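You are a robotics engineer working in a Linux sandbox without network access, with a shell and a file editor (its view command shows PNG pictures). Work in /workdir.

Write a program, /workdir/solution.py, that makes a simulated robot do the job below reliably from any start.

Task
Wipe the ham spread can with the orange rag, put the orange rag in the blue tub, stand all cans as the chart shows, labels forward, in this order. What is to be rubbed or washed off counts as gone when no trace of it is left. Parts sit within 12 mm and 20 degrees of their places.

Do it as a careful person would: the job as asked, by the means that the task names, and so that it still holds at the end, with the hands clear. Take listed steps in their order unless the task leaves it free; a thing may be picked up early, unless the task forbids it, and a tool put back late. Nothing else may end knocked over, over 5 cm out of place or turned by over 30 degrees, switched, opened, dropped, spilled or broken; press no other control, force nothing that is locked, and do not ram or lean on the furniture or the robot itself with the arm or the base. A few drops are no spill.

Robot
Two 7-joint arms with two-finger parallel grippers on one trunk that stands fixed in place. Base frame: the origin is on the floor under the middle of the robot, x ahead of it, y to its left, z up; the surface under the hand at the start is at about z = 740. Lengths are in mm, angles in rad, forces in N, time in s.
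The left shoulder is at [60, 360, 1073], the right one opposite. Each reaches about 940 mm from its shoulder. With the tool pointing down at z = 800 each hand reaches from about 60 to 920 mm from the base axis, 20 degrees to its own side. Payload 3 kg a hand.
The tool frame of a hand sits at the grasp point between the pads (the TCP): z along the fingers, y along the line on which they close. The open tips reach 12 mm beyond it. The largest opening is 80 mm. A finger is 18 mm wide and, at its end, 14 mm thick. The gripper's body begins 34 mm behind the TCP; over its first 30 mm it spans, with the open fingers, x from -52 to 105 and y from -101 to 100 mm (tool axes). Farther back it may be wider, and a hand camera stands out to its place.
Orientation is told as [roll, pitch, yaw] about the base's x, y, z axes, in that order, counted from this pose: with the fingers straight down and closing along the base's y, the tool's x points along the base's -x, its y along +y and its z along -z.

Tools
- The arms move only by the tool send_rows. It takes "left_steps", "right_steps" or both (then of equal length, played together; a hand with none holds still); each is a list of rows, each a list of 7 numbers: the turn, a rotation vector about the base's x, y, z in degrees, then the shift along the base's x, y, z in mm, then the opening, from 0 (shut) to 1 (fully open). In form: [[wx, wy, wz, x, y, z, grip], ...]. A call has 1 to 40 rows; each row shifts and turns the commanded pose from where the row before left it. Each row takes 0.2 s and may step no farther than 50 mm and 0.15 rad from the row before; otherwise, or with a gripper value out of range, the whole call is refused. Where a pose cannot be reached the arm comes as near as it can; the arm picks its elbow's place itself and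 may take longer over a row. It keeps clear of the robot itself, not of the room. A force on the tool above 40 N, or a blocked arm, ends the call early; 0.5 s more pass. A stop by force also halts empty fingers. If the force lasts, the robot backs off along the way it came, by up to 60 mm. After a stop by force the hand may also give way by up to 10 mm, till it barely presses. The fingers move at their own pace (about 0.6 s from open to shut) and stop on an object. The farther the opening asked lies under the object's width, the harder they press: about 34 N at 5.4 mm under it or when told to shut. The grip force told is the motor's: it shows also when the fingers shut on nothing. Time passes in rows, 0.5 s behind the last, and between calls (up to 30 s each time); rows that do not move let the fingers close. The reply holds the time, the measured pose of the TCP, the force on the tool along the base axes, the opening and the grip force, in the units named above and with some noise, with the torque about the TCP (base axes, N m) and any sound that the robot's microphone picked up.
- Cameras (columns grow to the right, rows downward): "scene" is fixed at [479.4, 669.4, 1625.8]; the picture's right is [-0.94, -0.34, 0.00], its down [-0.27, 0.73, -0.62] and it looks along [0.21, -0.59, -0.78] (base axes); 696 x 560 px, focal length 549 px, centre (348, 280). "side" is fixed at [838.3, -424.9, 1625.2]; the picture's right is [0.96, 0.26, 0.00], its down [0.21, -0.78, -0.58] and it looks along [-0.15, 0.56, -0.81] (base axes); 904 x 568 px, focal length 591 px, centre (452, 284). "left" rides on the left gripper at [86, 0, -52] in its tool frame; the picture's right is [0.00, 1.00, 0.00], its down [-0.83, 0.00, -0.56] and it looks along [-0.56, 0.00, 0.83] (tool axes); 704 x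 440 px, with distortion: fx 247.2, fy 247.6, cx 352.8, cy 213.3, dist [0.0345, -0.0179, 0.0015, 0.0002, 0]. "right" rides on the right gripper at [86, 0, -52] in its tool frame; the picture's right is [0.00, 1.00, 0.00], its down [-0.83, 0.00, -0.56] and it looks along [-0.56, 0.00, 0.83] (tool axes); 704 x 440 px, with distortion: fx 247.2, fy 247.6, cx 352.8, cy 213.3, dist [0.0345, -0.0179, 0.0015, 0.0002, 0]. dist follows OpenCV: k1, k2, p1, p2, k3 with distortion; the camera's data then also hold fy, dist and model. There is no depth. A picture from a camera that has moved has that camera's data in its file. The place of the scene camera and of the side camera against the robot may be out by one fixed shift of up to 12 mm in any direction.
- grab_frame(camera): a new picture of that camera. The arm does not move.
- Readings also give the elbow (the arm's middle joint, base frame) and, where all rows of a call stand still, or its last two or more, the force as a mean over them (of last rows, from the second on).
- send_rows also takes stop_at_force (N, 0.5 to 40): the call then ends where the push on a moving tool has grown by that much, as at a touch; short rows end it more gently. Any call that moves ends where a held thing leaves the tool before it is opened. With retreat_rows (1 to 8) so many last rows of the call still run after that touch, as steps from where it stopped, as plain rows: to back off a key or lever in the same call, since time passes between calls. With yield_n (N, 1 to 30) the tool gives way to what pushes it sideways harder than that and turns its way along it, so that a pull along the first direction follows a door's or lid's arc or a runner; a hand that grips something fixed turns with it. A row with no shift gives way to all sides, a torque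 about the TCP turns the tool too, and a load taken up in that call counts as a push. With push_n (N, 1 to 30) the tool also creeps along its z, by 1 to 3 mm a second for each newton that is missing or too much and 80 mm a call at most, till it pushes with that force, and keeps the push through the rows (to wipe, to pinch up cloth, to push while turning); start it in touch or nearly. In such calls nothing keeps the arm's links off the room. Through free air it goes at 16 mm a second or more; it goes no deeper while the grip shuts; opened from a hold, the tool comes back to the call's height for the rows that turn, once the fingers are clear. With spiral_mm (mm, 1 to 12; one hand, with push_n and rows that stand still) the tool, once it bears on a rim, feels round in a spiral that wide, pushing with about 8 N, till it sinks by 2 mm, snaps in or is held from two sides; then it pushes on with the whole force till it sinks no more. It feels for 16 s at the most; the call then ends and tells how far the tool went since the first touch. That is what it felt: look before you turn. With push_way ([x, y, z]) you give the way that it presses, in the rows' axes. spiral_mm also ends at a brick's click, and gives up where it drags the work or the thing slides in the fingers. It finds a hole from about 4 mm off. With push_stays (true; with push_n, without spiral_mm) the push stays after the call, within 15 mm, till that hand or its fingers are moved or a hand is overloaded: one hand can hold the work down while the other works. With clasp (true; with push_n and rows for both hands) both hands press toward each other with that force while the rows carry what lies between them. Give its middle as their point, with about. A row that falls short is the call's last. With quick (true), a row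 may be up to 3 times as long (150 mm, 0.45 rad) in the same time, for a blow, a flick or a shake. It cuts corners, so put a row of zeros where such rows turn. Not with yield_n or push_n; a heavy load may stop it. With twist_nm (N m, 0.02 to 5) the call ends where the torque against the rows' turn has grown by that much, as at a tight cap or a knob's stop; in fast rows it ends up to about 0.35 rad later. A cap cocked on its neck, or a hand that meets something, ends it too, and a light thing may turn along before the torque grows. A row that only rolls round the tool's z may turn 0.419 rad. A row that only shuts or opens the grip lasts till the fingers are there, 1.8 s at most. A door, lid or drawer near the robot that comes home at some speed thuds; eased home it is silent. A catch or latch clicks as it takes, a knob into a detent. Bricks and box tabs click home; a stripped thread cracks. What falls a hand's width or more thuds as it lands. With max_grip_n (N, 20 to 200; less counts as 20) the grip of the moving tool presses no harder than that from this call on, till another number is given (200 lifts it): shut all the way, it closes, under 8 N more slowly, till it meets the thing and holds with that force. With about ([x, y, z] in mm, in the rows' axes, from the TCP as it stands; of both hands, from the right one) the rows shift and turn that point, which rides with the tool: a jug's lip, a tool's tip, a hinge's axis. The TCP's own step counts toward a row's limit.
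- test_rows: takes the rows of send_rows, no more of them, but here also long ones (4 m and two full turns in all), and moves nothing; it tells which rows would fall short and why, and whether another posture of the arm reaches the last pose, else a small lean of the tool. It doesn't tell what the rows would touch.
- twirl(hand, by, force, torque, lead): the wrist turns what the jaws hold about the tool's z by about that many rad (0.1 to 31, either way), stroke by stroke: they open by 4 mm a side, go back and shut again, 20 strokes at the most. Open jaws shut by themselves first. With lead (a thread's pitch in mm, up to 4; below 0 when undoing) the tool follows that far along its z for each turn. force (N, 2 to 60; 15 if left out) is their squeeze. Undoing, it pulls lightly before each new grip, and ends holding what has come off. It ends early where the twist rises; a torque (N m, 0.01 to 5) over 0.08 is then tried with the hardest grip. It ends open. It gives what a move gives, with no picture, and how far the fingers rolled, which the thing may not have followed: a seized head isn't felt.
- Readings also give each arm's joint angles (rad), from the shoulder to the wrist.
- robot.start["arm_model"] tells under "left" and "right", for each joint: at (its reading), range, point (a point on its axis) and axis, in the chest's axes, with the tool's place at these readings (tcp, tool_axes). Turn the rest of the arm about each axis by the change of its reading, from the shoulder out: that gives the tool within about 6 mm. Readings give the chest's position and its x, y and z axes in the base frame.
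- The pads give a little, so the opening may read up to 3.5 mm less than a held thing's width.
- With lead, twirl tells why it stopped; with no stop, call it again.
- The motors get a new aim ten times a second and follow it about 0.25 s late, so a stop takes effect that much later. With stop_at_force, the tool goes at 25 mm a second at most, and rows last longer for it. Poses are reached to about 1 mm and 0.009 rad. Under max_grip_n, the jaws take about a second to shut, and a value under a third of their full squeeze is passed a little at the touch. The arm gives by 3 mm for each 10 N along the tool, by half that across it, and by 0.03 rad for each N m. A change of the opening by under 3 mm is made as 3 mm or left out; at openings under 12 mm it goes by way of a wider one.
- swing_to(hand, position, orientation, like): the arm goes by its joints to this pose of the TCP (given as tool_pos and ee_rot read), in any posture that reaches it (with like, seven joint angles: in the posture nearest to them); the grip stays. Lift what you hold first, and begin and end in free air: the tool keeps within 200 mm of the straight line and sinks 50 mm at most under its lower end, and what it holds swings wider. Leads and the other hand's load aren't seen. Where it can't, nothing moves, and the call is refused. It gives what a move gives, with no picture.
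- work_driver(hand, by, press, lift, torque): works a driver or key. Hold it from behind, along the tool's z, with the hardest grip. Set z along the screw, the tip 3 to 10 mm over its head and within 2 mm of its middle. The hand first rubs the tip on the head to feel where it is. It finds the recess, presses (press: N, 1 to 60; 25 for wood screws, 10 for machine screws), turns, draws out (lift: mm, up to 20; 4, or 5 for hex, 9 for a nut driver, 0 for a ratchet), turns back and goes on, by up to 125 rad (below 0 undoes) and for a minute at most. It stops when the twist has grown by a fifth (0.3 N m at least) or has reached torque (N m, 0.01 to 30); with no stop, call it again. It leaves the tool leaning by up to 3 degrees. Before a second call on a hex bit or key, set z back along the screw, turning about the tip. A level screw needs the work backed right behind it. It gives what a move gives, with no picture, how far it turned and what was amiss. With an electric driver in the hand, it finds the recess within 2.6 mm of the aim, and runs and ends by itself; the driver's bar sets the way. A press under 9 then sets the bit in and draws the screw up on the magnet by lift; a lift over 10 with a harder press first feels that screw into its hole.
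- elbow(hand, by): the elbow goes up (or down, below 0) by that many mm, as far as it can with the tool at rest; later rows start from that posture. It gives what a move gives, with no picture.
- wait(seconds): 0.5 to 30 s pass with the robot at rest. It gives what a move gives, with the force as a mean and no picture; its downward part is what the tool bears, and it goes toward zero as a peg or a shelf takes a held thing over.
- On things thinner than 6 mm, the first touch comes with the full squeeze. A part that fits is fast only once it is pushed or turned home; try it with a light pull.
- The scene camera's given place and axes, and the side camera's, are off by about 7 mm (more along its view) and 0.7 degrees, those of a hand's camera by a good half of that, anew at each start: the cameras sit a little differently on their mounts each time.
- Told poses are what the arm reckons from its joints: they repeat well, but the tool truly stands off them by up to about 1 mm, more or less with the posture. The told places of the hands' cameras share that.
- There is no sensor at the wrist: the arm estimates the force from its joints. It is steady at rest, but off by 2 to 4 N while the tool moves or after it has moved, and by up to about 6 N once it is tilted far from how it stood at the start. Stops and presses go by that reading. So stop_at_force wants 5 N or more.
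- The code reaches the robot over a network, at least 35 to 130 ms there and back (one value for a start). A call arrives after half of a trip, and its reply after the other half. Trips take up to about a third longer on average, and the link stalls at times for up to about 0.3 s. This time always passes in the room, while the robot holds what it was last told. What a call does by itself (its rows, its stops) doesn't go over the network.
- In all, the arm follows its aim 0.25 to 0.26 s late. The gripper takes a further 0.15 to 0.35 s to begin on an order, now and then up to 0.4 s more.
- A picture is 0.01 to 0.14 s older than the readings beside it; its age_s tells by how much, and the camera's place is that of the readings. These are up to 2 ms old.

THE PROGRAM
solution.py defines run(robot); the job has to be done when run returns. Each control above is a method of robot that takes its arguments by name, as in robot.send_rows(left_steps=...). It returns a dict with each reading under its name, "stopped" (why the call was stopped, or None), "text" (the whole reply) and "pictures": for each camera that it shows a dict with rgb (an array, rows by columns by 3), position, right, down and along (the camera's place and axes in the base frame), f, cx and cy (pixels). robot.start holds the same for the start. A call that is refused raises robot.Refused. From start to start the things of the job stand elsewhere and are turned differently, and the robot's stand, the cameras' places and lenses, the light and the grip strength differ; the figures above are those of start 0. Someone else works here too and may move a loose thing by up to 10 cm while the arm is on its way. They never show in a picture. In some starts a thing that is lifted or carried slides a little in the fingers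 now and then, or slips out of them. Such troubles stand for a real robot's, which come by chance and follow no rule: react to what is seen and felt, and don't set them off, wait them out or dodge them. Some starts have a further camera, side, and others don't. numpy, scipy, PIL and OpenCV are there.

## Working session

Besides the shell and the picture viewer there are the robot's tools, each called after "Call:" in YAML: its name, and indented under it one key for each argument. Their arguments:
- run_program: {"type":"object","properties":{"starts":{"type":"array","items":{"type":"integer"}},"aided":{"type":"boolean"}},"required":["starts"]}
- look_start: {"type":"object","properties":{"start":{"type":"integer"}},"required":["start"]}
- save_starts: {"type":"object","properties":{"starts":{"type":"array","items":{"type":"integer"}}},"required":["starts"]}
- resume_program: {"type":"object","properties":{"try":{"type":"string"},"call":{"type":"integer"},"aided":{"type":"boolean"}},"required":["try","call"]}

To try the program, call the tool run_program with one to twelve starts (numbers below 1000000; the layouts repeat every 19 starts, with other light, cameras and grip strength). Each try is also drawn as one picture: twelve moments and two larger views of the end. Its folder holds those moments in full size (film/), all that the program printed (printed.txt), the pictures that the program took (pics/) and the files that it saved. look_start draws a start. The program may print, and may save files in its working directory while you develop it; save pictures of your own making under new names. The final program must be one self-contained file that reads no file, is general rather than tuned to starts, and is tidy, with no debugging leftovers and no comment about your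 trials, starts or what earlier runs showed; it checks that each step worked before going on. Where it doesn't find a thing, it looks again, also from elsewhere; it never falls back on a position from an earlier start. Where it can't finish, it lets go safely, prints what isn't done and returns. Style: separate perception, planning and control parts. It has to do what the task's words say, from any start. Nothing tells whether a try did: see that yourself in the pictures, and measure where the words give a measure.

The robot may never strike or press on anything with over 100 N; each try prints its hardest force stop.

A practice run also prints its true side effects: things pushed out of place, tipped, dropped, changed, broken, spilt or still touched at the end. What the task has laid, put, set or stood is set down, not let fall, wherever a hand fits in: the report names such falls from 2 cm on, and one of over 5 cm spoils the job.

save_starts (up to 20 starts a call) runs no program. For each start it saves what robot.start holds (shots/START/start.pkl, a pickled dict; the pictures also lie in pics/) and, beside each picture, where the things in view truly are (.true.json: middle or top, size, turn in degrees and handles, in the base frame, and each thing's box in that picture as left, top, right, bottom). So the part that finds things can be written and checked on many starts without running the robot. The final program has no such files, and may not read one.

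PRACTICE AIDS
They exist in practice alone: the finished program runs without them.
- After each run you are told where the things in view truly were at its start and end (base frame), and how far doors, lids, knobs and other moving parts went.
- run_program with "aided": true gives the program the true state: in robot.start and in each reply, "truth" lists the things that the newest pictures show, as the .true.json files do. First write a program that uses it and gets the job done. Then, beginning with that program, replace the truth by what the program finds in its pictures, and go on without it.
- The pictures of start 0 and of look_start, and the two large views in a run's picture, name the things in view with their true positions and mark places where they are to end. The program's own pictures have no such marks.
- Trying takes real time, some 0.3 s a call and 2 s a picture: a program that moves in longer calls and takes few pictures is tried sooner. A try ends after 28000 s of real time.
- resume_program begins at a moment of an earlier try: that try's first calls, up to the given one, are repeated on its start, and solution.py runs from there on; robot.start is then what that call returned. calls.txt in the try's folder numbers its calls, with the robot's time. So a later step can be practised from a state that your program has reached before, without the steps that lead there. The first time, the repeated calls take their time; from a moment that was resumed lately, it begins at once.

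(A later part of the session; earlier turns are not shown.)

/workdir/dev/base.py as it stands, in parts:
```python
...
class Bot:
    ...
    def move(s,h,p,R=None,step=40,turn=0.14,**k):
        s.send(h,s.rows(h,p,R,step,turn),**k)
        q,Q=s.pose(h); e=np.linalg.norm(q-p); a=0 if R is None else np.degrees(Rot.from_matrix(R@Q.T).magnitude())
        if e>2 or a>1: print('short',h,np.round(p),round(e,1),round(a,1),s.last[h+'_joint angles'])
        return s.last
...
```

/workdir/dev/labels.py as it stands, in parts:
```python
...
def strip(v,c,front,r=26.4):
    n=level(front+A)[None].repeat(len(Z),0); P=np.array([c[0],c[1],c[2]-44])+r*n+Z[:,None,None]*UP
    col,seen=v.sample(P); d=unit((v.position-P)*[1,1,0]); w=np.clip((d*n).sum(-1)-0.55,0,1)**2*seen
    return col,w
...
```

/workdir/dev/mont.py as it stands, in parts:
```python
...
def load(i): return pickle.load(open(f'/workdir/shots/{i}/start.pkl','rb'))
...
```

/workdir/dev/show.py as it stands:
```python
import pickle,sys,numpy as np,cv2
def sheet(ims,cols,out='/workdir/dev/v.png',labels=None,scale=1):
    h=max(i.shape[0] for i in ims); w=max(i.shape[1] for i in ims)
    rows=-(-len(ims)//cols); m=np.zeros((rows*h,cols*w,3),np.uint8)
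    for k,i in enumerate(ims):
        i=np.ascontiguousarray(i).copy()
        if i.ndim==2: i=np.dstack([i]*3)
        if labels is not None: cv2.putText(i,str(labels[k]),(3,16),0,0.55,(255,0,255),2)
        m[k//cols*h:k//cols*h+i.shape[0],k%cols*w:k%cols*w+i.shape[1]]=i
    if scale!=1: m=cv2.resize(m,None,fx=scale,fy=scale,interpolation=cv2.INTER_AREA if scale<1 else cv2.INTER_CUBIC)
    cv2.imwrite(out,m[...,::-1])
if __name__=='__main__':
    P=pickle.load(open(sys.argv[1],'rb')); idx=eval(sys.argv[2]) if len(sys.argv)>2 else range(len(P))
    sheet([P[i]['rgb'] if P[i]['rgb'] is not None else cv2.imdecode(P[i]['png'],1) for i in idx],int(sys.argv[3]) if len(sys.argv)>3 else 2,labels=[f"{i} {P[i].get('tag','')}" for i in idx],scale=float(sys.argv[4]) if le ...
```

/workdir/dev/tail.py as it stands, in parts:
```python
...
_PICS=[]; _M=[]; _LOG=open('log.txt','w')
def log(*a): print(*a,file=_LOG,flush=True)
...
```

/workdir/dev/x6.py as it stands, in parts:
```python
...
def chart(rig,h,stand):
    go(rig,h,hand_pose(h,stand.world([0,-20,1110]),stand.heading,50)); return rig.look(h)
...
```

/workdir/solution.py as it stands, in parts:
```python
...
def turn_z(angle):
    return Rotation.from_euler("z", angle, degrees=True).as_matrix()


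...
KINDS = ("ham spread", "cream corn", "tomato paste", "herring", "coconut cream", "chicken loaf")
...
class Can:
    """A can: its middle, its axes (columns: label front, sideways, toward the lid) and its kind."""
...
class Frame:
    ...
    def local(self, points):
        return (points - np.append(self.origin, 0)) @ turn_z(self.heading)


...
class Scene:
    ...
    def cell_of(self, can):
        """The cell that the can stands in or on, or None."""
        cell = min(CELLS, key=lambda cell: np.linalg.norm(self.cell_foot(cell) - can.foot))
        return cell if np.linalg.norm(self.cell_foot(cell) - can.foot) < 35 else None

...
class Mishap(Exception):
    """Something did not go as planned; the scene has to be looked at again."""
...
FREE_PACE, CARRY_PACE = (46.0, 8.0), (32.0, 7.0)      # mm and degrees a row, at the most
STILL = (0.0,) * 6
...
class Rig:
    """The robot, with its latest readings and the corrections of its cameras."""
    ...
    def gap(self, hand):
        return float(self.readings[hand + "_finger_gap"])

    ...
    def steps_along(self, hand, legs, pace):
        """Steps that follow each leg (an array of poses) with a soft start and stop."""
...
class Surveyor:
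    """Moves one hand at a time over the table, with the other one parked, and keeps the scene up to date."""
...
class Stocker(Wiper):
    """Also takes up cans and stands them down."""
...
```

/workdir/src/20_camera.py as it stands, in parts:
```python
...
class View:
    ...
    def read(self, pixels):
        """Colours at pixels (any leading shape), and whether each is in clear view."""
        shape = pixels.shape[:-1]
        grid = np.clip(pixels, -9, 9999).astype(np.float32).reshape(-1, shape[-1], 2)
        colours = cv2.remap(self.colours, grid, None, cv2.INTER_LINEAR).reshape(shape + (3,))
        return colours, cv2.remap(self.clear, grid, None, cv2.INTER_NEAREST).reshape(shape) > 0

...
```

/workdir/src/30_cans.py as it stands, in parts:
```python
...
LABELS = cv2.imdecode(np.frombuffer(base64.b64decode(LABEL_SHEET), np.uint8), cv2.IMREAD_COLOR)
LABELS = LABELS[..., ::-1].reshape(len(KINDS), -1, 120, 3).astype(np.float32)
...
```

View /workdir/dev/v.png

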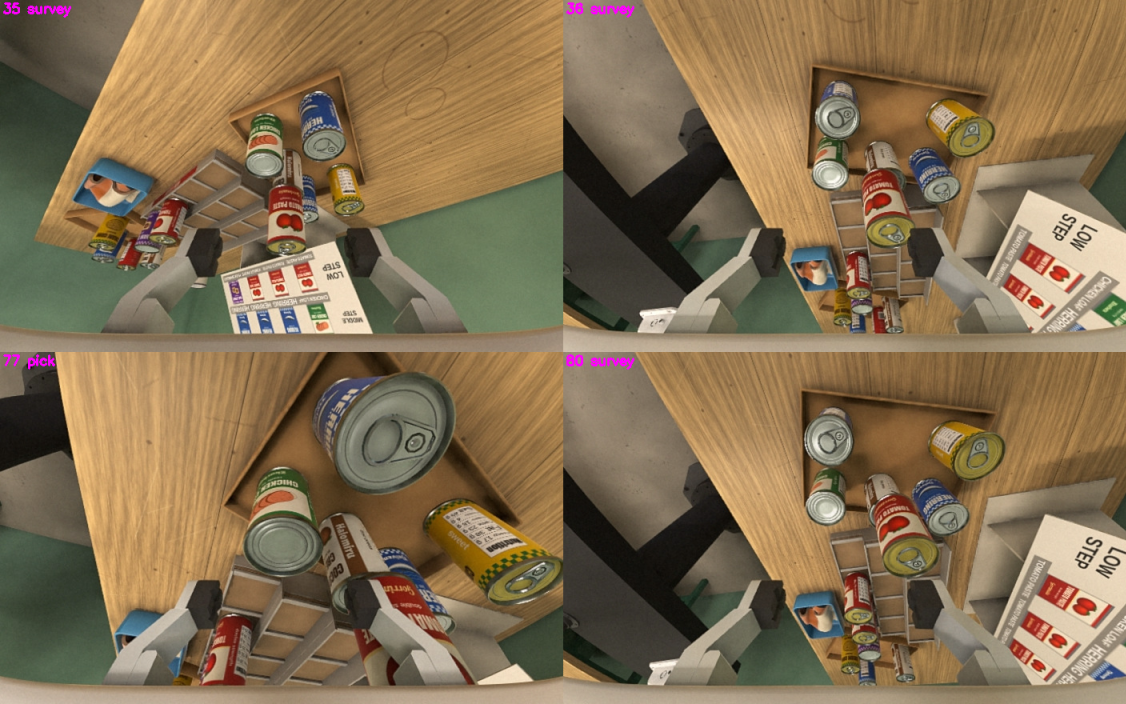

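```bash
cd /workdir && python3 - <<'E'
import pickle
P=pickle.load(open('runs/010_start131/pics.pkl','rb'))
t=P[99]['truth']; t=t['things'] if isinstance(t,dict) else t
for x in t:
    if x.get('tilt') or 'tray' in x['name']: print(x)
print({x['name'] for p in P for x in (p['truth']['things'] if isinstance(p['truth'],dict) else p['truth'])})
exec(open('/workdir/dev/lib.py').read())
sheet([cv2.resize(l.astype(np.uint8),(360,186),interpolation=cv2.INTER_CUBIC) for l in LABELS],3)
E
cat runs/010_start*/log.txt | grep fit_held | python3 -c "
import sys,re,numpy as np
R=[]
for l in sys.stdin:
    v=list(map(float,re.findall(r'-?\d+\.?\d*(?:e[-+]\d+)?',l)))
    if len(v)==11: R.append(v)
R=np.array(R); print(len(R)); np.set_printoptions(precision=2,suppress=True,linewidth=150)
print(np.percentile(R,[0,1,10,50,90,99,100],axis=0))"
```

```text
{'name': 'tomato paste can', 'centre': [838.0, 343.0, 844.0], 'size': [54.0, 54.0, 88.0], 'yaw': 168.0, 'tilt': 55, 'foot_top_z': [792.0, 895.0]}
{'name': 'left delivery tray', 'centre': [783.0, 356.0, 751.0], 'size': [170.0, 255.0, 22.0], 'yaw': -102.0, 'tilt': 0, 'foot_top_z': [740.0, 762.0]}
{'ham spread can', 'orange rag', 'coconut cream can', 'tomato paste can', 'left delivery tray', 'chicken loaf can', 'blue tub', 'can chart', 'rag tub', 'cream corn can', 'right delivery tray', 'herring can'}
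464
[[-1.3  -1.3  -2.7  -2.2   0.25 -2.9  -2.   -1.8  -8.    0.    0.  ]
 [-1.1  -0.74 -0.94 -1.5   0.46 -1.44 -1.4  -1.34 -2.    0.    0.  ]
 [-0.6  -0.3  -0.3  -0.7   0.64 -0.6  -0.77 -0.4  -1.    0.    0.  ]
 [ 0.    0.2   0.    0.    0.88  0.1   0.2   0.    0.    0.2   0.  ]
 [ 0.5   0.6   0.7   0.6   0.94  0.9   1.1   1.2   1.    0.7   1.  ]
 [ 0.9   1.1   1.7   1.4   0.95  1.6   2.64  2.1   1.    1.31  1.  ]
 [ 1.7   1.3   2.    1.5   0.96  2.6   3.4   4.    1.    1.6   2.  ]]
```

View /workdir/dev/v.png

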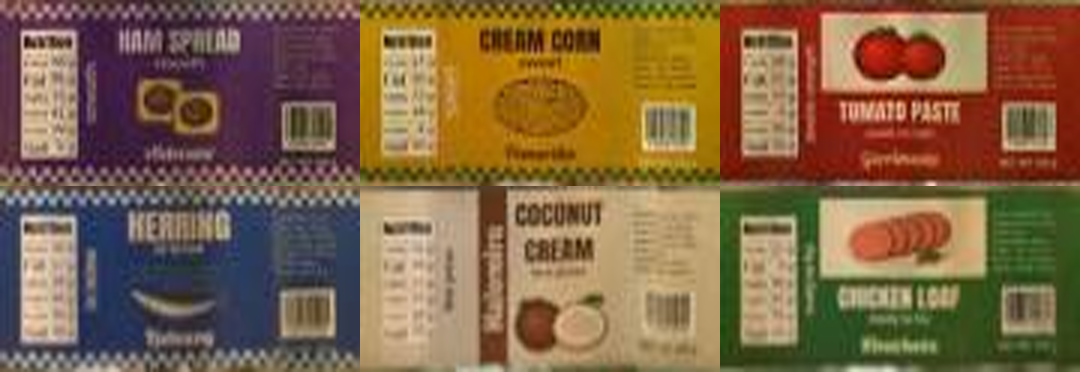

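```bash
cd /workdir && cat > dev/drop.py <<'E'


# ---- development: deliberate drops
_rng=[None]; _DROP=dict(n=0,every=2,inject=True,most=7,done=0)
_follow=Rig.follow
def _follow2(self,hand,legs,pace=FREE_PACE):
    if _rng[0] is None: _rng[0]=np.random.default_rng(int(self.robot.start['pictures']['scene']['rgb'].sum()))
    if _DROP.get('armed') and pace==CARRY_PACE and abs(self.gap(hand)-53.5)<2:
        _DROP['armed']=False; _DROP['done']+=1
        steps=self.steps_along(hand,legs,pace)+[STILL]*3; k=int(_rng[0].integers(3,len(steps)-4))
        rows=[[*map(float,s),0] for s in steps[:k]]+[[*map(float,s),0.8] for s in steps[k:k+3]]
        for f in range(0,len(rows),40): self.readings=self.robot.send_rows(**{hand+'_steps':rows[f:f+40]})
        self.opening[hand]=0.8; log('DROP',k,len(steps),self.readings[hand+'_tool_pos'],self.readings['stopped'],[l for l in self.readings['text'].split('\n') if not l.startswith(('left','right','chest','time')) and l.strip()])
        raise Mishap('dropped')
    return _follow(self,hand,legs,pace)
Rig.follow=_follow2
_co=Stocker.carry_out
def _co2(self,move):
    _DROP['n']+=1; _DROP['armed']=_DROP['n']%_DROP['every']==0 and _DROP['done']<_DROP['most'] and move.can.lean<3; return _co(self,move)
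Stocker.carry_out=_co2
_lc=Surveyor.locate_cans
def _lc2(self,views):
    if not _DROP['inject']: return _lc(self,views)
    T={}
    for p in _PICS[-len(views):]:
        for x in p['truth'] or []:
            if x['name'].endswith(' can'): T[tuple(np.round(np.array(x['centre'])/20))]=x
    cans=[]
    for x in T.values():
        c=np.array(x['centre'])
        if any(np.linalg.norm(c-o.centre)<15 for o in cans): continue
        can=Can(c,turn_z(x['yaw']-90),KINDS.index(x['name'][:-4]),0.9)
        if x['tilt']<2 and (c[2]<790 or self.scene.cell_of(can)): cans.append(can)
        else:
            log('STRAY',x['name'],c,x['tilt'],self.scene.stand.local(c))
            cans+=[Can(np.array([c[0]+d[0],c[1]+d[1],x['foot_top_z'][1]-44])) for d in [(0,0),(20,0),(-20,0),(0,20),(0,-20)]]
    self.scene.cans=cans
    _pk.dump(dict(stand=(self.scene.stand.origin,self.scene.stand.heading),tub=(self.scene.tub.origin,self.scene.tub.heading),chart=(self.scene.chart.origin,self.scene.chart.heading)),open('scene.pkl','wb'))
Surveyor.locate_cans=_lc2
MOST_ROUNDS=8 if _DROP['inject'] else MOST_ROUNDS
_print=print
def print(*a,**k):
    if k or not str(a[0]).startswith(('Mishap','Not done')): _print(*a,**k)
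    else: log('PRINT',*a)
E
cat src/*.py dev/tail.py dev/drop.py > solution.py; grep -B12 -A3 "front -8" runs/010_start*/log.txt | grep "MOVE\|fit_held\|find_again" | cut -c1-170
```

```text
runs/010_start123/log.txt-  fit_held moved [ 1.7  1.3 -2.7] spin 1.5 m 0.81 err [-1.4 -0.5  1.4] front 0 lean 1.2/0 
runs/010_start123/log.txt-  fit_held moved [ 0.3  1.  -1.5] spin 0.2 m 0.83 err [-0.6  0.4 -0.4] front 0 lean 1.1/2 
runs/010_start123/log.txt-  find_again herring can [781.7 -48.  828. ] moved [-0.7  1.5  0. ] m 0.81 err [-0.3  0.  -0. ] front 0 lean 0.0/0 
runs/010_start123/log.txt-MOVE right coconut cream can [ 738.4 -228.8  744. ] -> (2, 3) yaw 45->32 tilt 12.0 depth 20.0 cpu 1.2
runs/010_start123/log.txt:  find_again coconut cream can [ 738.3 -230.8  788. ] moved [-0.1 -2.1  0. ] m 0.62 err [-0.7 -0.8  0. ] front -8 lean 0.0/0 
runs/010_start123/log.txt:  fit_held moved [0.1 0.1 0. ] spin 0.1 m 0.60 err [-0.3 -1.  -0. ] front -8 lean 0.0/0 
runs/010_start123/log.txt-  fit_held moved [-0.1  0.5 -0.6] spin 0.1 m 0.61 err [-0.9 -0.5 -0.1] front -7 lean 0.9/0 
```

Call:
run_program:
  starts: [120,132,133,136,140,144,147,153]
  aided: true

```text
start 120: the program ran to its end; ended at 776 s after 461 calls; force stops 0; side effects: herring can on the floor; picture: runs/011_start120/film.png
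truly, at the start (base frame, mm): ham spread can middle [723.0, -220.0, 788.0], turned -74.0 degrees; orange rag middle [601.0, 117.0, 749.0], its own corners [[601.0, 222.0, 749.0], [668.0, 137.0, 743.0], [572.0, 11.0, 746.0], [665.0, 86.0, 751.0]], 54% lying open; rag tub top [609.0, -77.0, 744.0], turned -95.0 degrees; cream corn can middle [826.0, 461.0, 788.0], turned 40.0 degrees; tomato paste can middle [748.0, 432.0, 788.0], turned -140.0 degrees; herring can middle [670.0, 403.0, 788.0], turned -35.0 degrees; herring can middle [855.0, 382.0, 788.0], turned -115.0 degrees; coconut cream can middle [777.0, 353.0, 788.0], turned -55.0 degrees; chicken loaf can middle [699.0, 324.0, 788.0], turned -90.0 degrees; coconut cream can middle [806.0, -218.0, 788.0], turned -79.0 degrees; cream corn can middle [640.0, -222.0, 788.0], turned -149.0 degrees; tomato paste can middle [808.0, -302.0, 788.0], turned 61.0 degrees; herring can middle [725.0, -304.0, 788.0], turned -9.0 degrees; tomato paste can middle [642.0, -306.0, 788.0], turned -124.0 degrees; blue tub middle [609.0, -77.0, 760.0], turned -95.0 degrees; right delivery tray middle [724.0, -262.0, 751.0], turned -89.0 degrees
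truly, at the end (base frame, mm): ham spread can middle [724.0, -137.0, 783.0], turned -92.0 degrees; orange rag middle [603.0, -90.0, 763.0], its own corners [[564.0, -102.0, 766.0], [605.0, -40.0, 747.0], [654.0, -90.0, 748.0], [625.0, -21.0, 747.0]], 32% lying open; rag tub top [610.0, -85.0, 744.0], turned -94.0 degrees; cream corn can middle [826.0, 461.0, 788.0], turned 40.0 degrees; tomato paste can middle [711.0, 175.0, 806.0], turned -83.0 degrees; herring can middle [625.0, -151.0, 27.0], turned 86.0 degrees; herring can middle [852.0, 378.0, 788.0], turned -115.0 degrees; coconut cream can middle [777.0, 353.0, 788.0], turned -55.0 degrees; chicken loaf can middle [779.0, 177.0, 828.0], turned -87.0 degrees; coconut cream can middle [806.0, -218.0, 788.0], turned -79.0 degrees; cream corn can middle [641.0, -222.0, 788.0], turned -149.0 degrees; tomato paste can middle [777.0, 100.0, 816.0], turned -12.0 degrees; herring can middle [796.0, -61.0, 828.0], turned -86.0 degrees; tomato paste can middle [726.0, 13.0, 806.0], turned -85.0 degrees; left delivery tray middle [763.0, 392.0, 751.0], turned -70.0 degrees; right delivery tray middle [725.0, -262.0, 751.0], turned -89.0 degrees

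start 132: the program ran to its end; ended at 851 s after 499 calls; force stops 0; side effects: herring can on the floor; tomato paste can was dropped, not set down; coconut cream can was dropped, not set down; herring can was dropped, not set down; coconut cream can was dropped, not set down; picture: runs/011_start132/film.png
truly, at the start (base frame, mm): ham spread can middle [692.0, -255.0, 788.0], turned -83.0 degrees; orange rag middle [611.0, 62.0, 751.0], its own corners [[619.0, 165.0, 749.0], [679.0, 74.0, 743.0], [594.0, -19.0, 780.0], [670.0, 24.0, 755.0]], 51% lying open; rag tub top [613.0, -97.0, 744.0], turned -90.0 degrees; cream corn can middle [778.0, 348.0, 788.0], turned 22.0 degrees; tomato paste can middle [695.0, 345.0, 788.0], turned -158.0 degrees; herring can middle [612.0, 343.0, 788.0], turned -53.0 degrees; herring can middle [780.0, 264.0, 788.0], turned -133.0 degrees; coconut cream can middle [697.0, 261.0, 788.0], turned -73.0 degrees; chicken loaf can middle [614.0, 259.0, 788.0], turned -108.0 degrees; coconut cream can middle [774.0, -266.0, 788.0], turned -88.0 degrees; cream corn can middle [610.0, -244.0, 788.0], turned -158.0 degrees; tomato paste can middle [763.0, -349.0, 788.0], turned 52.0 degrees; herring can middle [681.0, -338.0, 788.0], turned -18.0 degrees; tomato paste can middle [598.0, -327.0, 788.0], turned -133.0 degrees; blue tub middle [613.0, -97.0, 760.0], turned -90.0 degrees; right delivery tray middle [686.0, -296.0, 751.0], turned -98.0 degrees
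truly, at the end (base frame, mm): ham spread can middle [727.0, -127.0, 806.0], turned -91.0 degrees; orange rag middle [602.0, -99.0, 759.0], its own corners [[608.0, -28.0, 778.0], [658.0, -70.0, 747.0], [617.0, -149.0, 748.0], [658.0, -116.0, 754.0]], 37% lying open; rag tub top [613.0, -97.0, 744.0], turned -90.0 degrees; cream corn can middle [857.0, 27.0, 850.0], turned -89.0 degrees; tomato paste can middle [730.0, 106.0, 806.0], turned -88.0 degrees; herring can middle [794.0, 26.0, 828.0], turned -91.0 degrees; herring can middle [663.0, 114.0, 44.0], turned 45.0 degrees; coconut cream can middle [657.0, 178.0, 767.0], turned 72.0 degrees; chicken loaf can middle [792.0, 106.0, 828.0], turned -90.0 degrees; coconut cream can middle [625.0, -314.0, 771.0], turned -7.0 degrees; cream corn can middle [857.0, 106.0, 850.0], turned -89.0 degrees; tomato paste can middle [730.0, -351.0, 780.0], turned 13.0 degrees; herring can middle [771.0, -199.0, 799.0], turned -28.0 degrees; tomato paste can middle [728.0, 27.0, 806.0], turned -89.0 degrees; right delivery tray middle [686.0, -297.0, 751.0], turned -98.0 degrees; left delivery tray middle [696.0, 304.0, 751.0], turned -88.0 degrees

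start 133: the program ran to its end; ended at 939 s after 531 calls; force stops 0; side effects: none; picture: runs/011_start133/film.png
truly, at the start (base frame, mm): ham spread can middle [747.0, -111.0, 788.0], turned -66.0 degrees; orange rag middle [578.0, 182.0, 750.0], its own corners [[566.0, 286.0, 749.0], [642.0, 209.0, 743.0], [561.0, 75.0, 750.0], [645.0, 158.0, 752.0]], 54% lying open; rag tub top [614.0, 9.0, 744.0], turned -75.0 degrees; cream corn can middle [824.0, 480.0, 788.0], turned 26.0 degrees; tomato paste can middle [742.0, 471.0, 788.0], turned -154.0 degrees; herring can middle [659.0, 462.0, 788.0], turned -49.0 degrees; herring can middle [833.0, 397.0, 788.0], turned -129.0 degrees; coconut cream can middle [751.0, 388.0, 788.0], turned -69.0 degrees; chicken loaf can middle [668.0, 379.0, 788.0], turned -104.0 degrees; coconut cream can middle [829.0, -99.0, 788.0], turned -71.0 degrees; cream corn can middle [665.0, -124.0, 788.0], turned -141.0 degrees; tomato paste can middle [842.0, -182.0, 788.0], turned 69.0 degrees; herring can middle [760.0, -195.0, 788.0], turned -1.0 degrees; tomato paste can middle [678.0, -207.0, 788.0], turned -116.0 degrees; left delivery tray middle [746.0, 430.0, 751.0], turned -84.0 degrees; right delivery tray middle [753.0, -153.0, 751.0], turned -81.0 degrees
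truly, at the end (base frame, mm): ham spread can middle [723.0, 18.0, 808.0], turned -78.0 degrees; orange rag middle [539.0, 11.0, 763.0], its own corners [[477.0, -17.0, 750.0], [516.0, 59.0, 747.0], [571.0, 51.0, 749.0], [569.0, 76.0, 756.0]], 33% lying open; rag tub top [537.0, 14.0, 744.0], turned -112.0 degrees; cream corn can middle [827.0, 196.0, 850.0], turned -79.0 degrees; tomato paste can middle [823.0, 428.0, 771.0], turned 142.0 degrees; herring can middle [778.0, 106.0, 828.0], turned -80.0 degrees; herring can middle [764.0, 185.0, 828.0], turned -79.0 degrees; coconut cream can middle [904.0, 132.0, 784.0], turned -105.0 degrees; chicken loaf can middle [750.0, 262.0, 828.0], turned -80.0 degrees; coconut cream can middle [800.0, 18.0, 829.0], turned -89.0 degrees; cream corn can middle [813.0, 275.0, 850.0], turned -79.0 degrees; tomato paste can middle [629.0, -21.0, 767.0], turned 121.0 degrees; herring can middle [871.0, -29.0, 767.0], turned 99.0 degrees; tomato paste can middle [716.0, 95.0, 806.0], turned -79.0 degrees; left delivery tray middle [746.0, 430.0, 751.0], turned -84.0 degrees

start 136: the program ran to its end; ended at 864 s after 491 calls; force stops 0; side effects: tomato paste can was dropped, not set down; chicken loaf can was dropped, not set down; coconut cream can was dropped, not set down; herring can was dropped, not set down; picture: runs/011_start136/film.png
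truly, at the start (base frame, mm): ham spread can middle [778.0, -328.0, 788.0], turned -56.0 degrees; orange rag middle [616.0, 46.0, 750.0], its own corners [[631.0, 150.0, 749.0], [685.0, 56.0, 743.0], [574.0, -51.0, 754.0], [675.0, 6.0, 752.0]], 54% lying open; rag tub top [603.0, -128.0, 744.0], turned -90.0 degrees; cream corn can middle [849.0, 306.0, 788.0], turned 20.0 degrees; tomato paste can middle [766.0, 306.0, 788.0], turned -160.0 degrees; herring can middle [683.0, 306.0, 788.0], turned -55.0 degrees; herring can middle [849.0, 222.0, 788.0], turned -135.0 degrees; coconut cream can middle [766.0, 222.0, 788.0], turned -75.0 degrees; chicken loaf can middle [683.0, 222.0, 788.0], turned -110.0 degrees; coconut cream can middle [856.0, -300.0, 788.0], turned -61.0 degrees; cream corn can middle [700.0, -355.0, 788.0], turned -131.0 degrees; tomato paste can middle [884.0, -380.0, 788.0], turned 79.0 degrees; herring can middle [806.0, -407.0, 788.0], turned 9.0 degrees; tomato paste can middle [728.0, -435.0, 788.0], turned -106.0 degrees; left delivery tray middle [766.0, 264.0, 751.0], turned -90.0 degrees; blue tub middle [603.0, -128.0, 760.0], turned -90.0 degrees
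truly, at the end (base frame, mm): ham spread can middle [721.0, -152.0, 806.0], turned -94.0 degrees; orange rag middle [603.0, -130.0, 763.0], its own corners [[582.0, -197.0, 753.0], [559.0, -114.0, 753.0], [597.0, -66.0, 750.0], [572.0, -69.0, 763.0]], 32% lying open; rag tub top [603.0, -128.0, 744.0], turned -90.0 degrees; cream corn can middle [849.0, 306.0, 788.0], turned 20.0 degrees; tomato paste can middle [663.0, 54.0, 782.0], turned -64.0 degrees; herring can middle [797.0, 3.0, 828.0], turned -94.0 degrees; herring can middle [809.0, 58.0, 916.0], turned -137.0 degrees; coconut cream can middle [685.0, 222.0, 788.0], turned -87.0 degrees; chicken loaf can middle [803.0, 79.0, 828.0], turned -93.0 degrees; coconut cream can middle [848.0, -162.0, 850.0], turned -93.0 degrees; cream corn can middle [700.0, -355.0, 788.0], turned -131.0 degrees; tomato paste can middle [734.0, 5.0, 806.0], turned -93.0 degrees; herring can middle [785.0, -156.0, 828.0], turned -95.0 degrees; tomato paste can middle [571.0, -307.0, 767.0], turned -154.0 degrees

start 140: the program ran to its end; ended at 997 s after 569 calls; force stops 0; side effects: none; picture: runs/011_start140/film.png
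truly, at the start (base frame, mm): ham spread can middle [712.0, -258.0, 788.0], turned -72.0 degrees; orange rag middle [617.0, 83.0, 749.0], its own corners [[622.0, 187.0, 749.0], [685.0, 99.0, 743.0], [583.0, -22.0, 746.0], [679.0, 48.0, 751.0]], 54% lying open; rag tub top [624.0, -109.0, 744.0], turned -95.0 degrees; cream corn can middle [807.0, 388.0, 788.0], turned 35.0 degrees; tomato paste can middle [727.0, 366.0, 788.0], turned -145.0 degrees; herring can middle [647.0, 345.0, 788.0], turned -40.0 degrees; herring can middle [829.0, 306.0, 788.0], turned -120.0 degrees; coconut cream can middle [748.0, 285.0, 788.0], turned -60.0 degrees; chicken loaf can middle [668.0, 264.0, 788.0], turned -95.0 degrees; coconut cream can middle [794.0, -253.0, 788.0], turned -77.0 degrees; cream corn can middle [629.0, -263.0, 788.0], turned -147.0 degrees; tomato paste can middle [799.0, -337.0, 788.0], turned 63.0 degrees; herring can middle [717.0, -342.0, 788.0], turned -7.0 degrees; tomato paste can middle [634.0, -347.0, 788.0], turned -122.0 degrees; left delivery tray middle [738.0, 326.0, 751.0], turned -75.0 degrees; right delivery tray middle [714.0, -300.0, 751.0], turned -87.0 degrees
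truly, at the end (base frame, mm): ham spread can middle [739.0, -105.0, 806.0], turned -88.0 degrees; orange rag middle [619.0, -109.0, 764.0], its own corners [[577.0, -149.0, 747.0], [582.0, -78.0, 747.0], [631.0, -48.0, 749.0], [606.0, -42.0, 760.0]], 31% lying open; rag tub top [624.0, -109.0, 744.0], turned -95.0 degrees; cream corn can middle [862.0, 138.0, 850.0], turned -88.0 degrees; tomato paste can middle [734.0, 133.0, 806.0], turned -88.0 degrees; herring can middle [689.0, 197.0, 785.0], turned 3.0 degrees; herring can middle [800.0, 56.0, 828.0], turned -87.0 degrees; coconut cream can middle [868.0, -22.0, 850.0], turned -89.0 degrees; chicken loaf can middle [798.0, 135.0, 828.0], turned -88.0 degrees; coconut cream can middle [872.0, -101.0, 850.0], turned -90.0 degrees; cream corn can middle [863.0, 58.0, 850.0], turned -88.0 degrees; tomato paste can middle [782.0, -343.0, 780.0], turned 9.0 degrees; herring can middle [801.0, -102.0, 828.0], turned -87.0 degrees; tomato paste can middle [738.0, -26.0, 806.0], turned -89.0 degrees; right delivery tray middle [714.0, -300.0, 751.0], turned -87.0 degrees; left delivery tray middle [736.0, 334.0, 751.0], turned -77.0 degrees

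start 144: the program ran to its end; ended at 603 s after 359 calls; force stops 0; side effects: none; picture: runs/011_start144/film.png
truly, at the start (base frame, mm): ham spread can middle [702.0, -466.0, 788.0], turned -94.0 degrees; orange rag middle [612.0, -85.0, 750.0], its own corners [[644.0, 14.0, 749.0], [682.0, -87.0, 743.0], [561.0, -169.0, 762.0], [663.0, -135.0, 752.0]], 53% lying open; rag tub top [585.0, -253.0, 744.0], turned -100.0 degrees; cream corn can middle [862.0, 113.0, 788.0], turned 3.0 degrees; tomato paste can middle [783.0, 137.0, 788.0], turned -177.0 degrees; herring can middle [704.0, 162.0, 788.0], turned -72.0 degrees; herring can middle [837.0, 32.0, 788.0], turned -152.0 degrees; coconut cream can middle [758.0, 57.0, 788.0], turned -92.0 degrees; chicken loaf can middle [679.0, 82.0, 788.0], turned -127.0 degrees; coconut cream can middle [781.0, -492.0, 788.0], turned -99.0 degrees; cream corn can middle [623.0, -439.0, 788.0], turned -169.0 degrees; tomato paste can middle [754.0, -572.0, 788.0], turned 41.0 degrees; herring can middle [675.0, -545.0, 788.0], turned -29.0 degrees; tomato paste can middle [597.0, -519.0, 788.0], turned -144.0 degrees; blue tub middle [585.0, -253.0, 760.0], turned -100.0 degrees; right delivery tray middle [689.0, -505.0, 751.0], turned -109.0 degrees
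truly, at the end (base frame, mm): ham spread can middle [594.0, -264.0, 794.0], turned -102.0 degrees; orange rag middle [566.0, -249.0, 759.0], its own corners [[563.0, -242.0, 746.0], [581.0, -186.0, 749.0], [624.0, -272.0, 763.0], [609.0, -197.0, 751.0]], 31% lying open; rag tub top [582.0, -252.0, 744.0], turned -101.0 degrees; cream corn can middle [862.0, 113.0, 788.0], turned 3.0 degrees; tomato paste can middle [783.0, 137.0, 788.0], turned -177.0 degrees; herring can middle [704.0, 162.0, 788.0], turned -72.0 degrees; herring can middle [837.0, 32.0, 788.0], turned -152.0 degrees; coconut cream can middle [758.0, 57.0, 788.0], turned -92.0 degrees; chicken loaf can middle [679.0, 82.0, 788.0], turned -127.0 degrees; coconut cream can middle [781.0, -492.0, 788.0], turned -99.0 degrees; cream corn can middle [623.0, -439.0, 788.0], turned -169.0 degrees; tomato paste can middle [754.0, -572.0, 788.0], turned 41.0 degrees; herring can middle [675.0, -545.0, 788.0], turned -29.0 degrees; tomato paste can middle [737.0, -67.0, 806.0], turned -103.0 degrees; blue tub middle [582.0, -252.0, 760.0], turned -101.0 degrees; right delivery tray middle [689.0, -506.0, 751.0], turned -109.0 degrees

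start 147: the program ran to its end; ended at 985 s after 567 calls; force stops 0; side effects: chicken loaf can was dropped, not set down; herring can was dropped, not set down; herring can was dropped, not set down; picture: runs/011_start147/film.png
truly, at the start (base frame, mm): ham spread can middle [706.0, -396.0, 788.0], turned -87.0 degrees; orange rag middle [618.0, -39.0, 750.0], its own corners [[646.0, 61.0, 749.0], [688.0, -38.0, 743.0], [565.0, -131.0, 754.0], [671.0, -87.0, 752.0]], 54% lying open; rag tub top [593.0, -215.0, 744.0], turned -100.0 degrees; cream corn can middle [927.0, 214.0, 788.0], turned 14.0 degrees; tomato paste can middle [844.0, 223.0, 788.0], turned -166.0 degrees; herring can middle [762.0, 231.0, 788.0], turned -61.0 degrees; herring can middle [918.0, 130.0, 788.0], turned -141.0 degrees; coconut cream can middle [835.0, 139.0, 788.0], turned -81.0 degrees; chicken loaf can middle [753.0, 148.0, 788.0], turned -116.0 degrees; coconut cream can middle [787.0, -414.0, 788.0], turned -92.0 degrees; cream corn can middle [625.0, -378.0, 788.0], turned -162.0 degrees; tomato paste can middle [769.0, -496.0, 788.0], turned 48.0 degrees; herring can middle [688.0, -478.0, 788.0], turned -22.0 degrees; tomato paste can middle [607.0, -460.0, 788.0], turned -137.0 degrees; right delivery tray middle [697.0, -437.0, 751.0], turned -102.0 degrees; blue tub middle [593.0, -215.0, 760.0], turned -100.0 degrees
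truly, at the end (base frame, mm): ham spread can middle [634.0, -154.0, 767.0], turned 176.0 degrees; orange rag middle [549.0, -224.0, 762.0], its own corners [[512.0, -236.0, 769.0], [534.0, -174.0, 747.0], [600.0, -220.0, 749.0], [571.0, -153.0, 749.0]], 33% lying open; rag tub top [555.0, -215.0, 744.0], turned -86.0 degrees; cream corn can middle [869.0, -41.0, 850.0], turned -101.0 degrees; tomato paste can middle [744.0, -12.0, 806.0], turned -101.0 degrees; herring can middle [617.0, 153.0, 767.0], turned -76.0 degrees; herring can middle [791.0, -39.0, 814.0], turned 154.0 degrees; coconut cream can middle [839.0, -196.0, 850.0], turned -101.0 degrees; chicken loaf can middle [864.0, 32.0, 767.0], turned -101.0 degrees; coconut cream can middle [824.0, -273.0, 850.0], turned -101.0 degrees; cream corn can middle [698.0, -159.0, 811.0], turned -93.0 degrees; tomato paste can middle [769.0, -496.0, 788.0], turned 48.0 degrees; herring can middle [761.0, -262.0, 828.0], turned -101.0 degrees; tomato paste can middle [730.0, -88.0, 806.0], turned -97.0 degrees; blue tub middle [555.0, -215.0, 760.0], turned -86.0 degrees; right delivery tray middle [697.0, -437.0, 751.0], turned -102.0 degrees

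start 153: the program ran to its end; ended at 1022 s after 572 calls; force stops 0; side effects: herring can on the floor; coconut cream can on the floor; picture: runs/011_start153/film.png
truly, at the start (base frame, mm): ham spread can middle [814.0, -143.0, 788.0], turned -97.0 degrees; orange rag middle [597.0, 179.0, 751.0], its own corners [[586.0, 282.0, 749.0], [661.0, 203.0, 743.0], [595.0, 96.0, 780.0], [662.0, 152.0, 755.0]], 51% lying open; rag tub top [627.0, 23.0, 744.0], turned -80.0 degrees; cream corn can middle [719.0, 462.0, 788.0], turned 18.0 degrees; tomato paste can middle [636.0, 465.0, 788.0], turned -162.0 degrees; herring can middle [553.0, 468.0, 788.0], turned -57.0 degrees; herring can middle [716.0, 378.0, 788.0], turned -137.0 degrees; coconut cream can middle [633.0, 381.0, 788.0], turned -77.0 degrees; chicken loaf can middle [550.0, 385.0, 788.0], turned -112.0 degrees; coconut cream can middle [891.0, -173.0, 788.0], turned -102.0 degrees; cream corn can middle [737.0, -112.0, 788.0], turned -172.0 degrees; tomato paste can middle [860.0, -251.0, 788.0], turned 38.0 degrees; herring can middle [783.0, -221.0, 788.0], turned -32.0 degrees; tomato paste can middle [706.0, -190.0, 788.0], turned -147.0 degrees; blue tub middle [627.0, 23.0, 760.0], turned -80.0 degrees; left delivery tray middle [634.0, 423.0, 751.0], turned -92.0 degrees
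truly, at the end (base frame, mm): ham spread can middle [746.0, 10.0, 806.0], turned -80.0 degrees; orange rag middle [602.0, 29.0, 762.0], its own corners [[648.0, 9.0, 754.0], [587.0, -32.0, 747.0], [602.0, 1.0, 748.0], [557.0, -24.0, 754.0]], 29% lying open; rag tub top [607.0, 30.0, 744.0], turned -99.0 degrees; cream corn can middle [978.0, 292.0, 771.0], turned -87.0 degrees; tomato paste can middle [707.0, 249.0, 806.0], turned -75.0 degrees; herring can middle [749.0, 247.0, 27.0], turned -73.0 degrees; herring can middle [789.0, 159.0, 828.0], turned -32.0 degrees; coconut cream can middle [417.0, 192.0, 44.0], turned -9.0 degrees; chicken loaf can middle [768.0, 255.0, 828.0], turned -81.0 degrees; coconut cream can middle [871.0, 31.0, 850.0], turned -80.0 degrees; cream corn can middle [831.0, 266.0, 850.0], turned -79.0 degrees; tomato paste can middle [709.0, 173.0, 792.0], turned 10.0 degrees; herring can middle [810.0, 21.0, 828.0], turned -80.0 degrees; tomato paste can middle [681.0, -28.0, 767.0], turned 175.0 degrees; left delivery tray middle [634.0, 423.0, 751.0], turned -92.0 degrees
```

```bash
cd /workdir; for s in 120 132 133 136 140 144 147 153; do echo "== $s"; grep "^DROP\|^STRAY" runs/011_start$s/log.txt | sed 's/  */ /g; s/\.[0-9]*//g; s/ can / /; s/stopped in row.*measured one//' | awk '/^DROP/{print substr($0,1,34);next} !s[$0]++{print "    "$0}' | cut -c1-70 | tr '\n' ' ' | sed 's/DROP/\n D/g; s/STRAY//g; s/  */ /g'; echo; done; python3 - <<'E'
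import cv2,numpy as np
ims=[cv2.imread(f'/workdir/runs/011_start{s}/film.png') for s in (133,147)]
print(ims[0].shape)
E
```

```text
== 120

 D 3 22 [641, -306, 933] None [] 
 D 10 20 [747, 424, 933] '] 
 D 7 17 [728, -129, 933] None [' ham spread [ 724 -137 783] 66 [ -77 -189 783 ] 
 D 24 33 [727, 69, 937] None [] tomato paste [772 109 817] 92 [-11 51 817 ] 
 D 17 26 [779, 52, 959] None [] herring [629 -99 27] 90 [-169 -145 27 ] tomato paste [777 100 816] 90 [ -7 42 816 ] herring [ 625 -151 27] 90 [-177 -196 27 ] 
 D 4 25 [855, 381, 959] None ['h 
== 132

 D 11 16 [728, -130, 933] None [ 
 D 9 32 [753, -274, 933] None [] tomato paste [ 732 -352 781] 76 [ -58 -339 781 ] 
 D 14 24 [770, -107, 954] None [ tomato paste [ 730 -351 781] 76 [ -60 -338 781 ] herring [ 771 -199 799] 33 [ -20 -186 799 ] 
 D 16 22 [620, 68, 910] None ['h herring [571 127 767] 90 [-222 138 767 ] 
 D 11 22 [718, 45, 932] None [] coconut cream [657 178 767] 90 [-136 189 767 ] 
 D 7 22 [667, -217, 976] None [' coconut cream [ 625 -314 771] 90 [-166 -302 771 ] tomato paste [ 730 -351 780] 76 [ -60 -338 780 ] 
== 133

 D 9 23 [716, 371, 933] None [] tomato paste [690 422 845] 62 [-28 286 845 ] 
 D 13 28 [675, 50, 930] None [] tomato paste [629 -21 767] 90 [-170 -137 767 ] 
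 D 15 24 [788, 4, 955] None ['he tomato paste [690 422 845] 61 [-28 286 845 ] herring [871 -29 767] 90 [ 66 -189 767 ] 
 D 10 28 [826, 384, 976] None [' 
 D 13 18 [856, 40, 976] None ['h ham spread [723 18 808] 4 [ -70 -116 808 ] tomato paste [690 422 845] 60 [-28 286 845 ] coconut cream [800 18 829] 119 [ 4 -130 829 ] 
 D 15 21 [840, 119, 976] None [' tomato paste [823 428 771] 90 [103 268 771 ] coconut cream [904 132 784] 180 [128 -37 784 ] 
 D 3 19 [667, 377, 971] None ['h 
== 136

 D 11 24 [732, -227, 932] None [ tomato paste [ 571 -307 767] 90 [-203 -284 767 ] 
 D 17 22 [737, 86, 933] None ['h tomato paste [663 54 782] 113 [-136 81 782 ] 
 D 5 28 [804, -398, 955] None [' 
 D 14 19 [800, 82, 955] None ['h 
 D 11 23 [814, 44, 959] None [] herring [809 58 916] 0 [ 8 95 916 ] 
 D 3 14 [757, 220, 914] None ['h 
 D 5 30 [683, 222, 1032] None [' 
== 140

 D 15 20 [733, 132, 932] None [' 
 D 9 34 [784, -246, 939] None [] tomato paste [ 782 -343 780] 76 [ -28 -357 780 ] 
 D 11 23 [738, 172, 955] None [' herring [718 197 790] 45 [-78 184 790 ] 
 D 17 27 [622, 66, 913] None ['h 
 D 10 31 [823, 316, 977] None [' 
 D 13 18 [868, -102, 977] None [ 
 D 7 22 [700, 205, 930] None [] herring [693 193 787] 55 [-103 180 787 ] 
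== 144

 D 11 17 [682, -299, 933] None [ ham spread [ 594 -264 794] 115 [-158 -104 794 ] 
== 147

 D 11 17 [698, -250, 932] None [ ham spread [ 713 -164 794] 90 [-65 -31 794 ] 
 D 9 24 [714, -398, 955] None [' 
 D 11 19 [799, -14, 959] None [] chicken loaf [864 32 767] 90 [ 45 189 767 ] 
 D 4 19 [624, -45, 955] None ['h herring [617 153 767] 90 [-219 261 767 ] 
 D 15 24 [829, -145, 976] None [ ham spread [ 634 -154 767] 90 [-145 -36 767 ] cream corn [ 698 -159 811] 166 [-81 -29 811 ] 
 D 5 21 [912, 117, 960] None ['h 
 D 8 18 [791, -106, 954] None [' herring [791 -39 814] 94 [-12 105 814 ] 
== 153

 D 5 17 [798, -109, 933] None [' 
 D 10 22 [721, -24, 933] None [] tomato paste [707 -16 800] 80 [-106 -137 800 ] 
 D 17 30 [696, 116, 933] None [' tomato paste [719 175 792] 86 [-62 49 792] tomato paste [681 -28 767] 90 [-134 -144 767 ] 
 D 12 22 [776, 163, 955] None [] herring [788 159 830] 68 [ 3 21 830 ] tomato paste [712 174 792] 86 [-69 49 792 ] 
 D 14 29 [696, 218, 955] None [] herring [749 247 27] 90 [-20 114 27 ] 
 D 20 27 [831, 265, 977] None [] cream corn [978 292 771] 90 [213 119 771 ] 
 D 14 24 [815, 161, 977] None [] herring [789 159 828] 61 [ 4 21 828 ] coconut cream [417 192 44] 180 [-356 117 44 ] tomato paste [709 173 792] 86 [-72 48 792 ] 
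(1000, 1280, 3)
```

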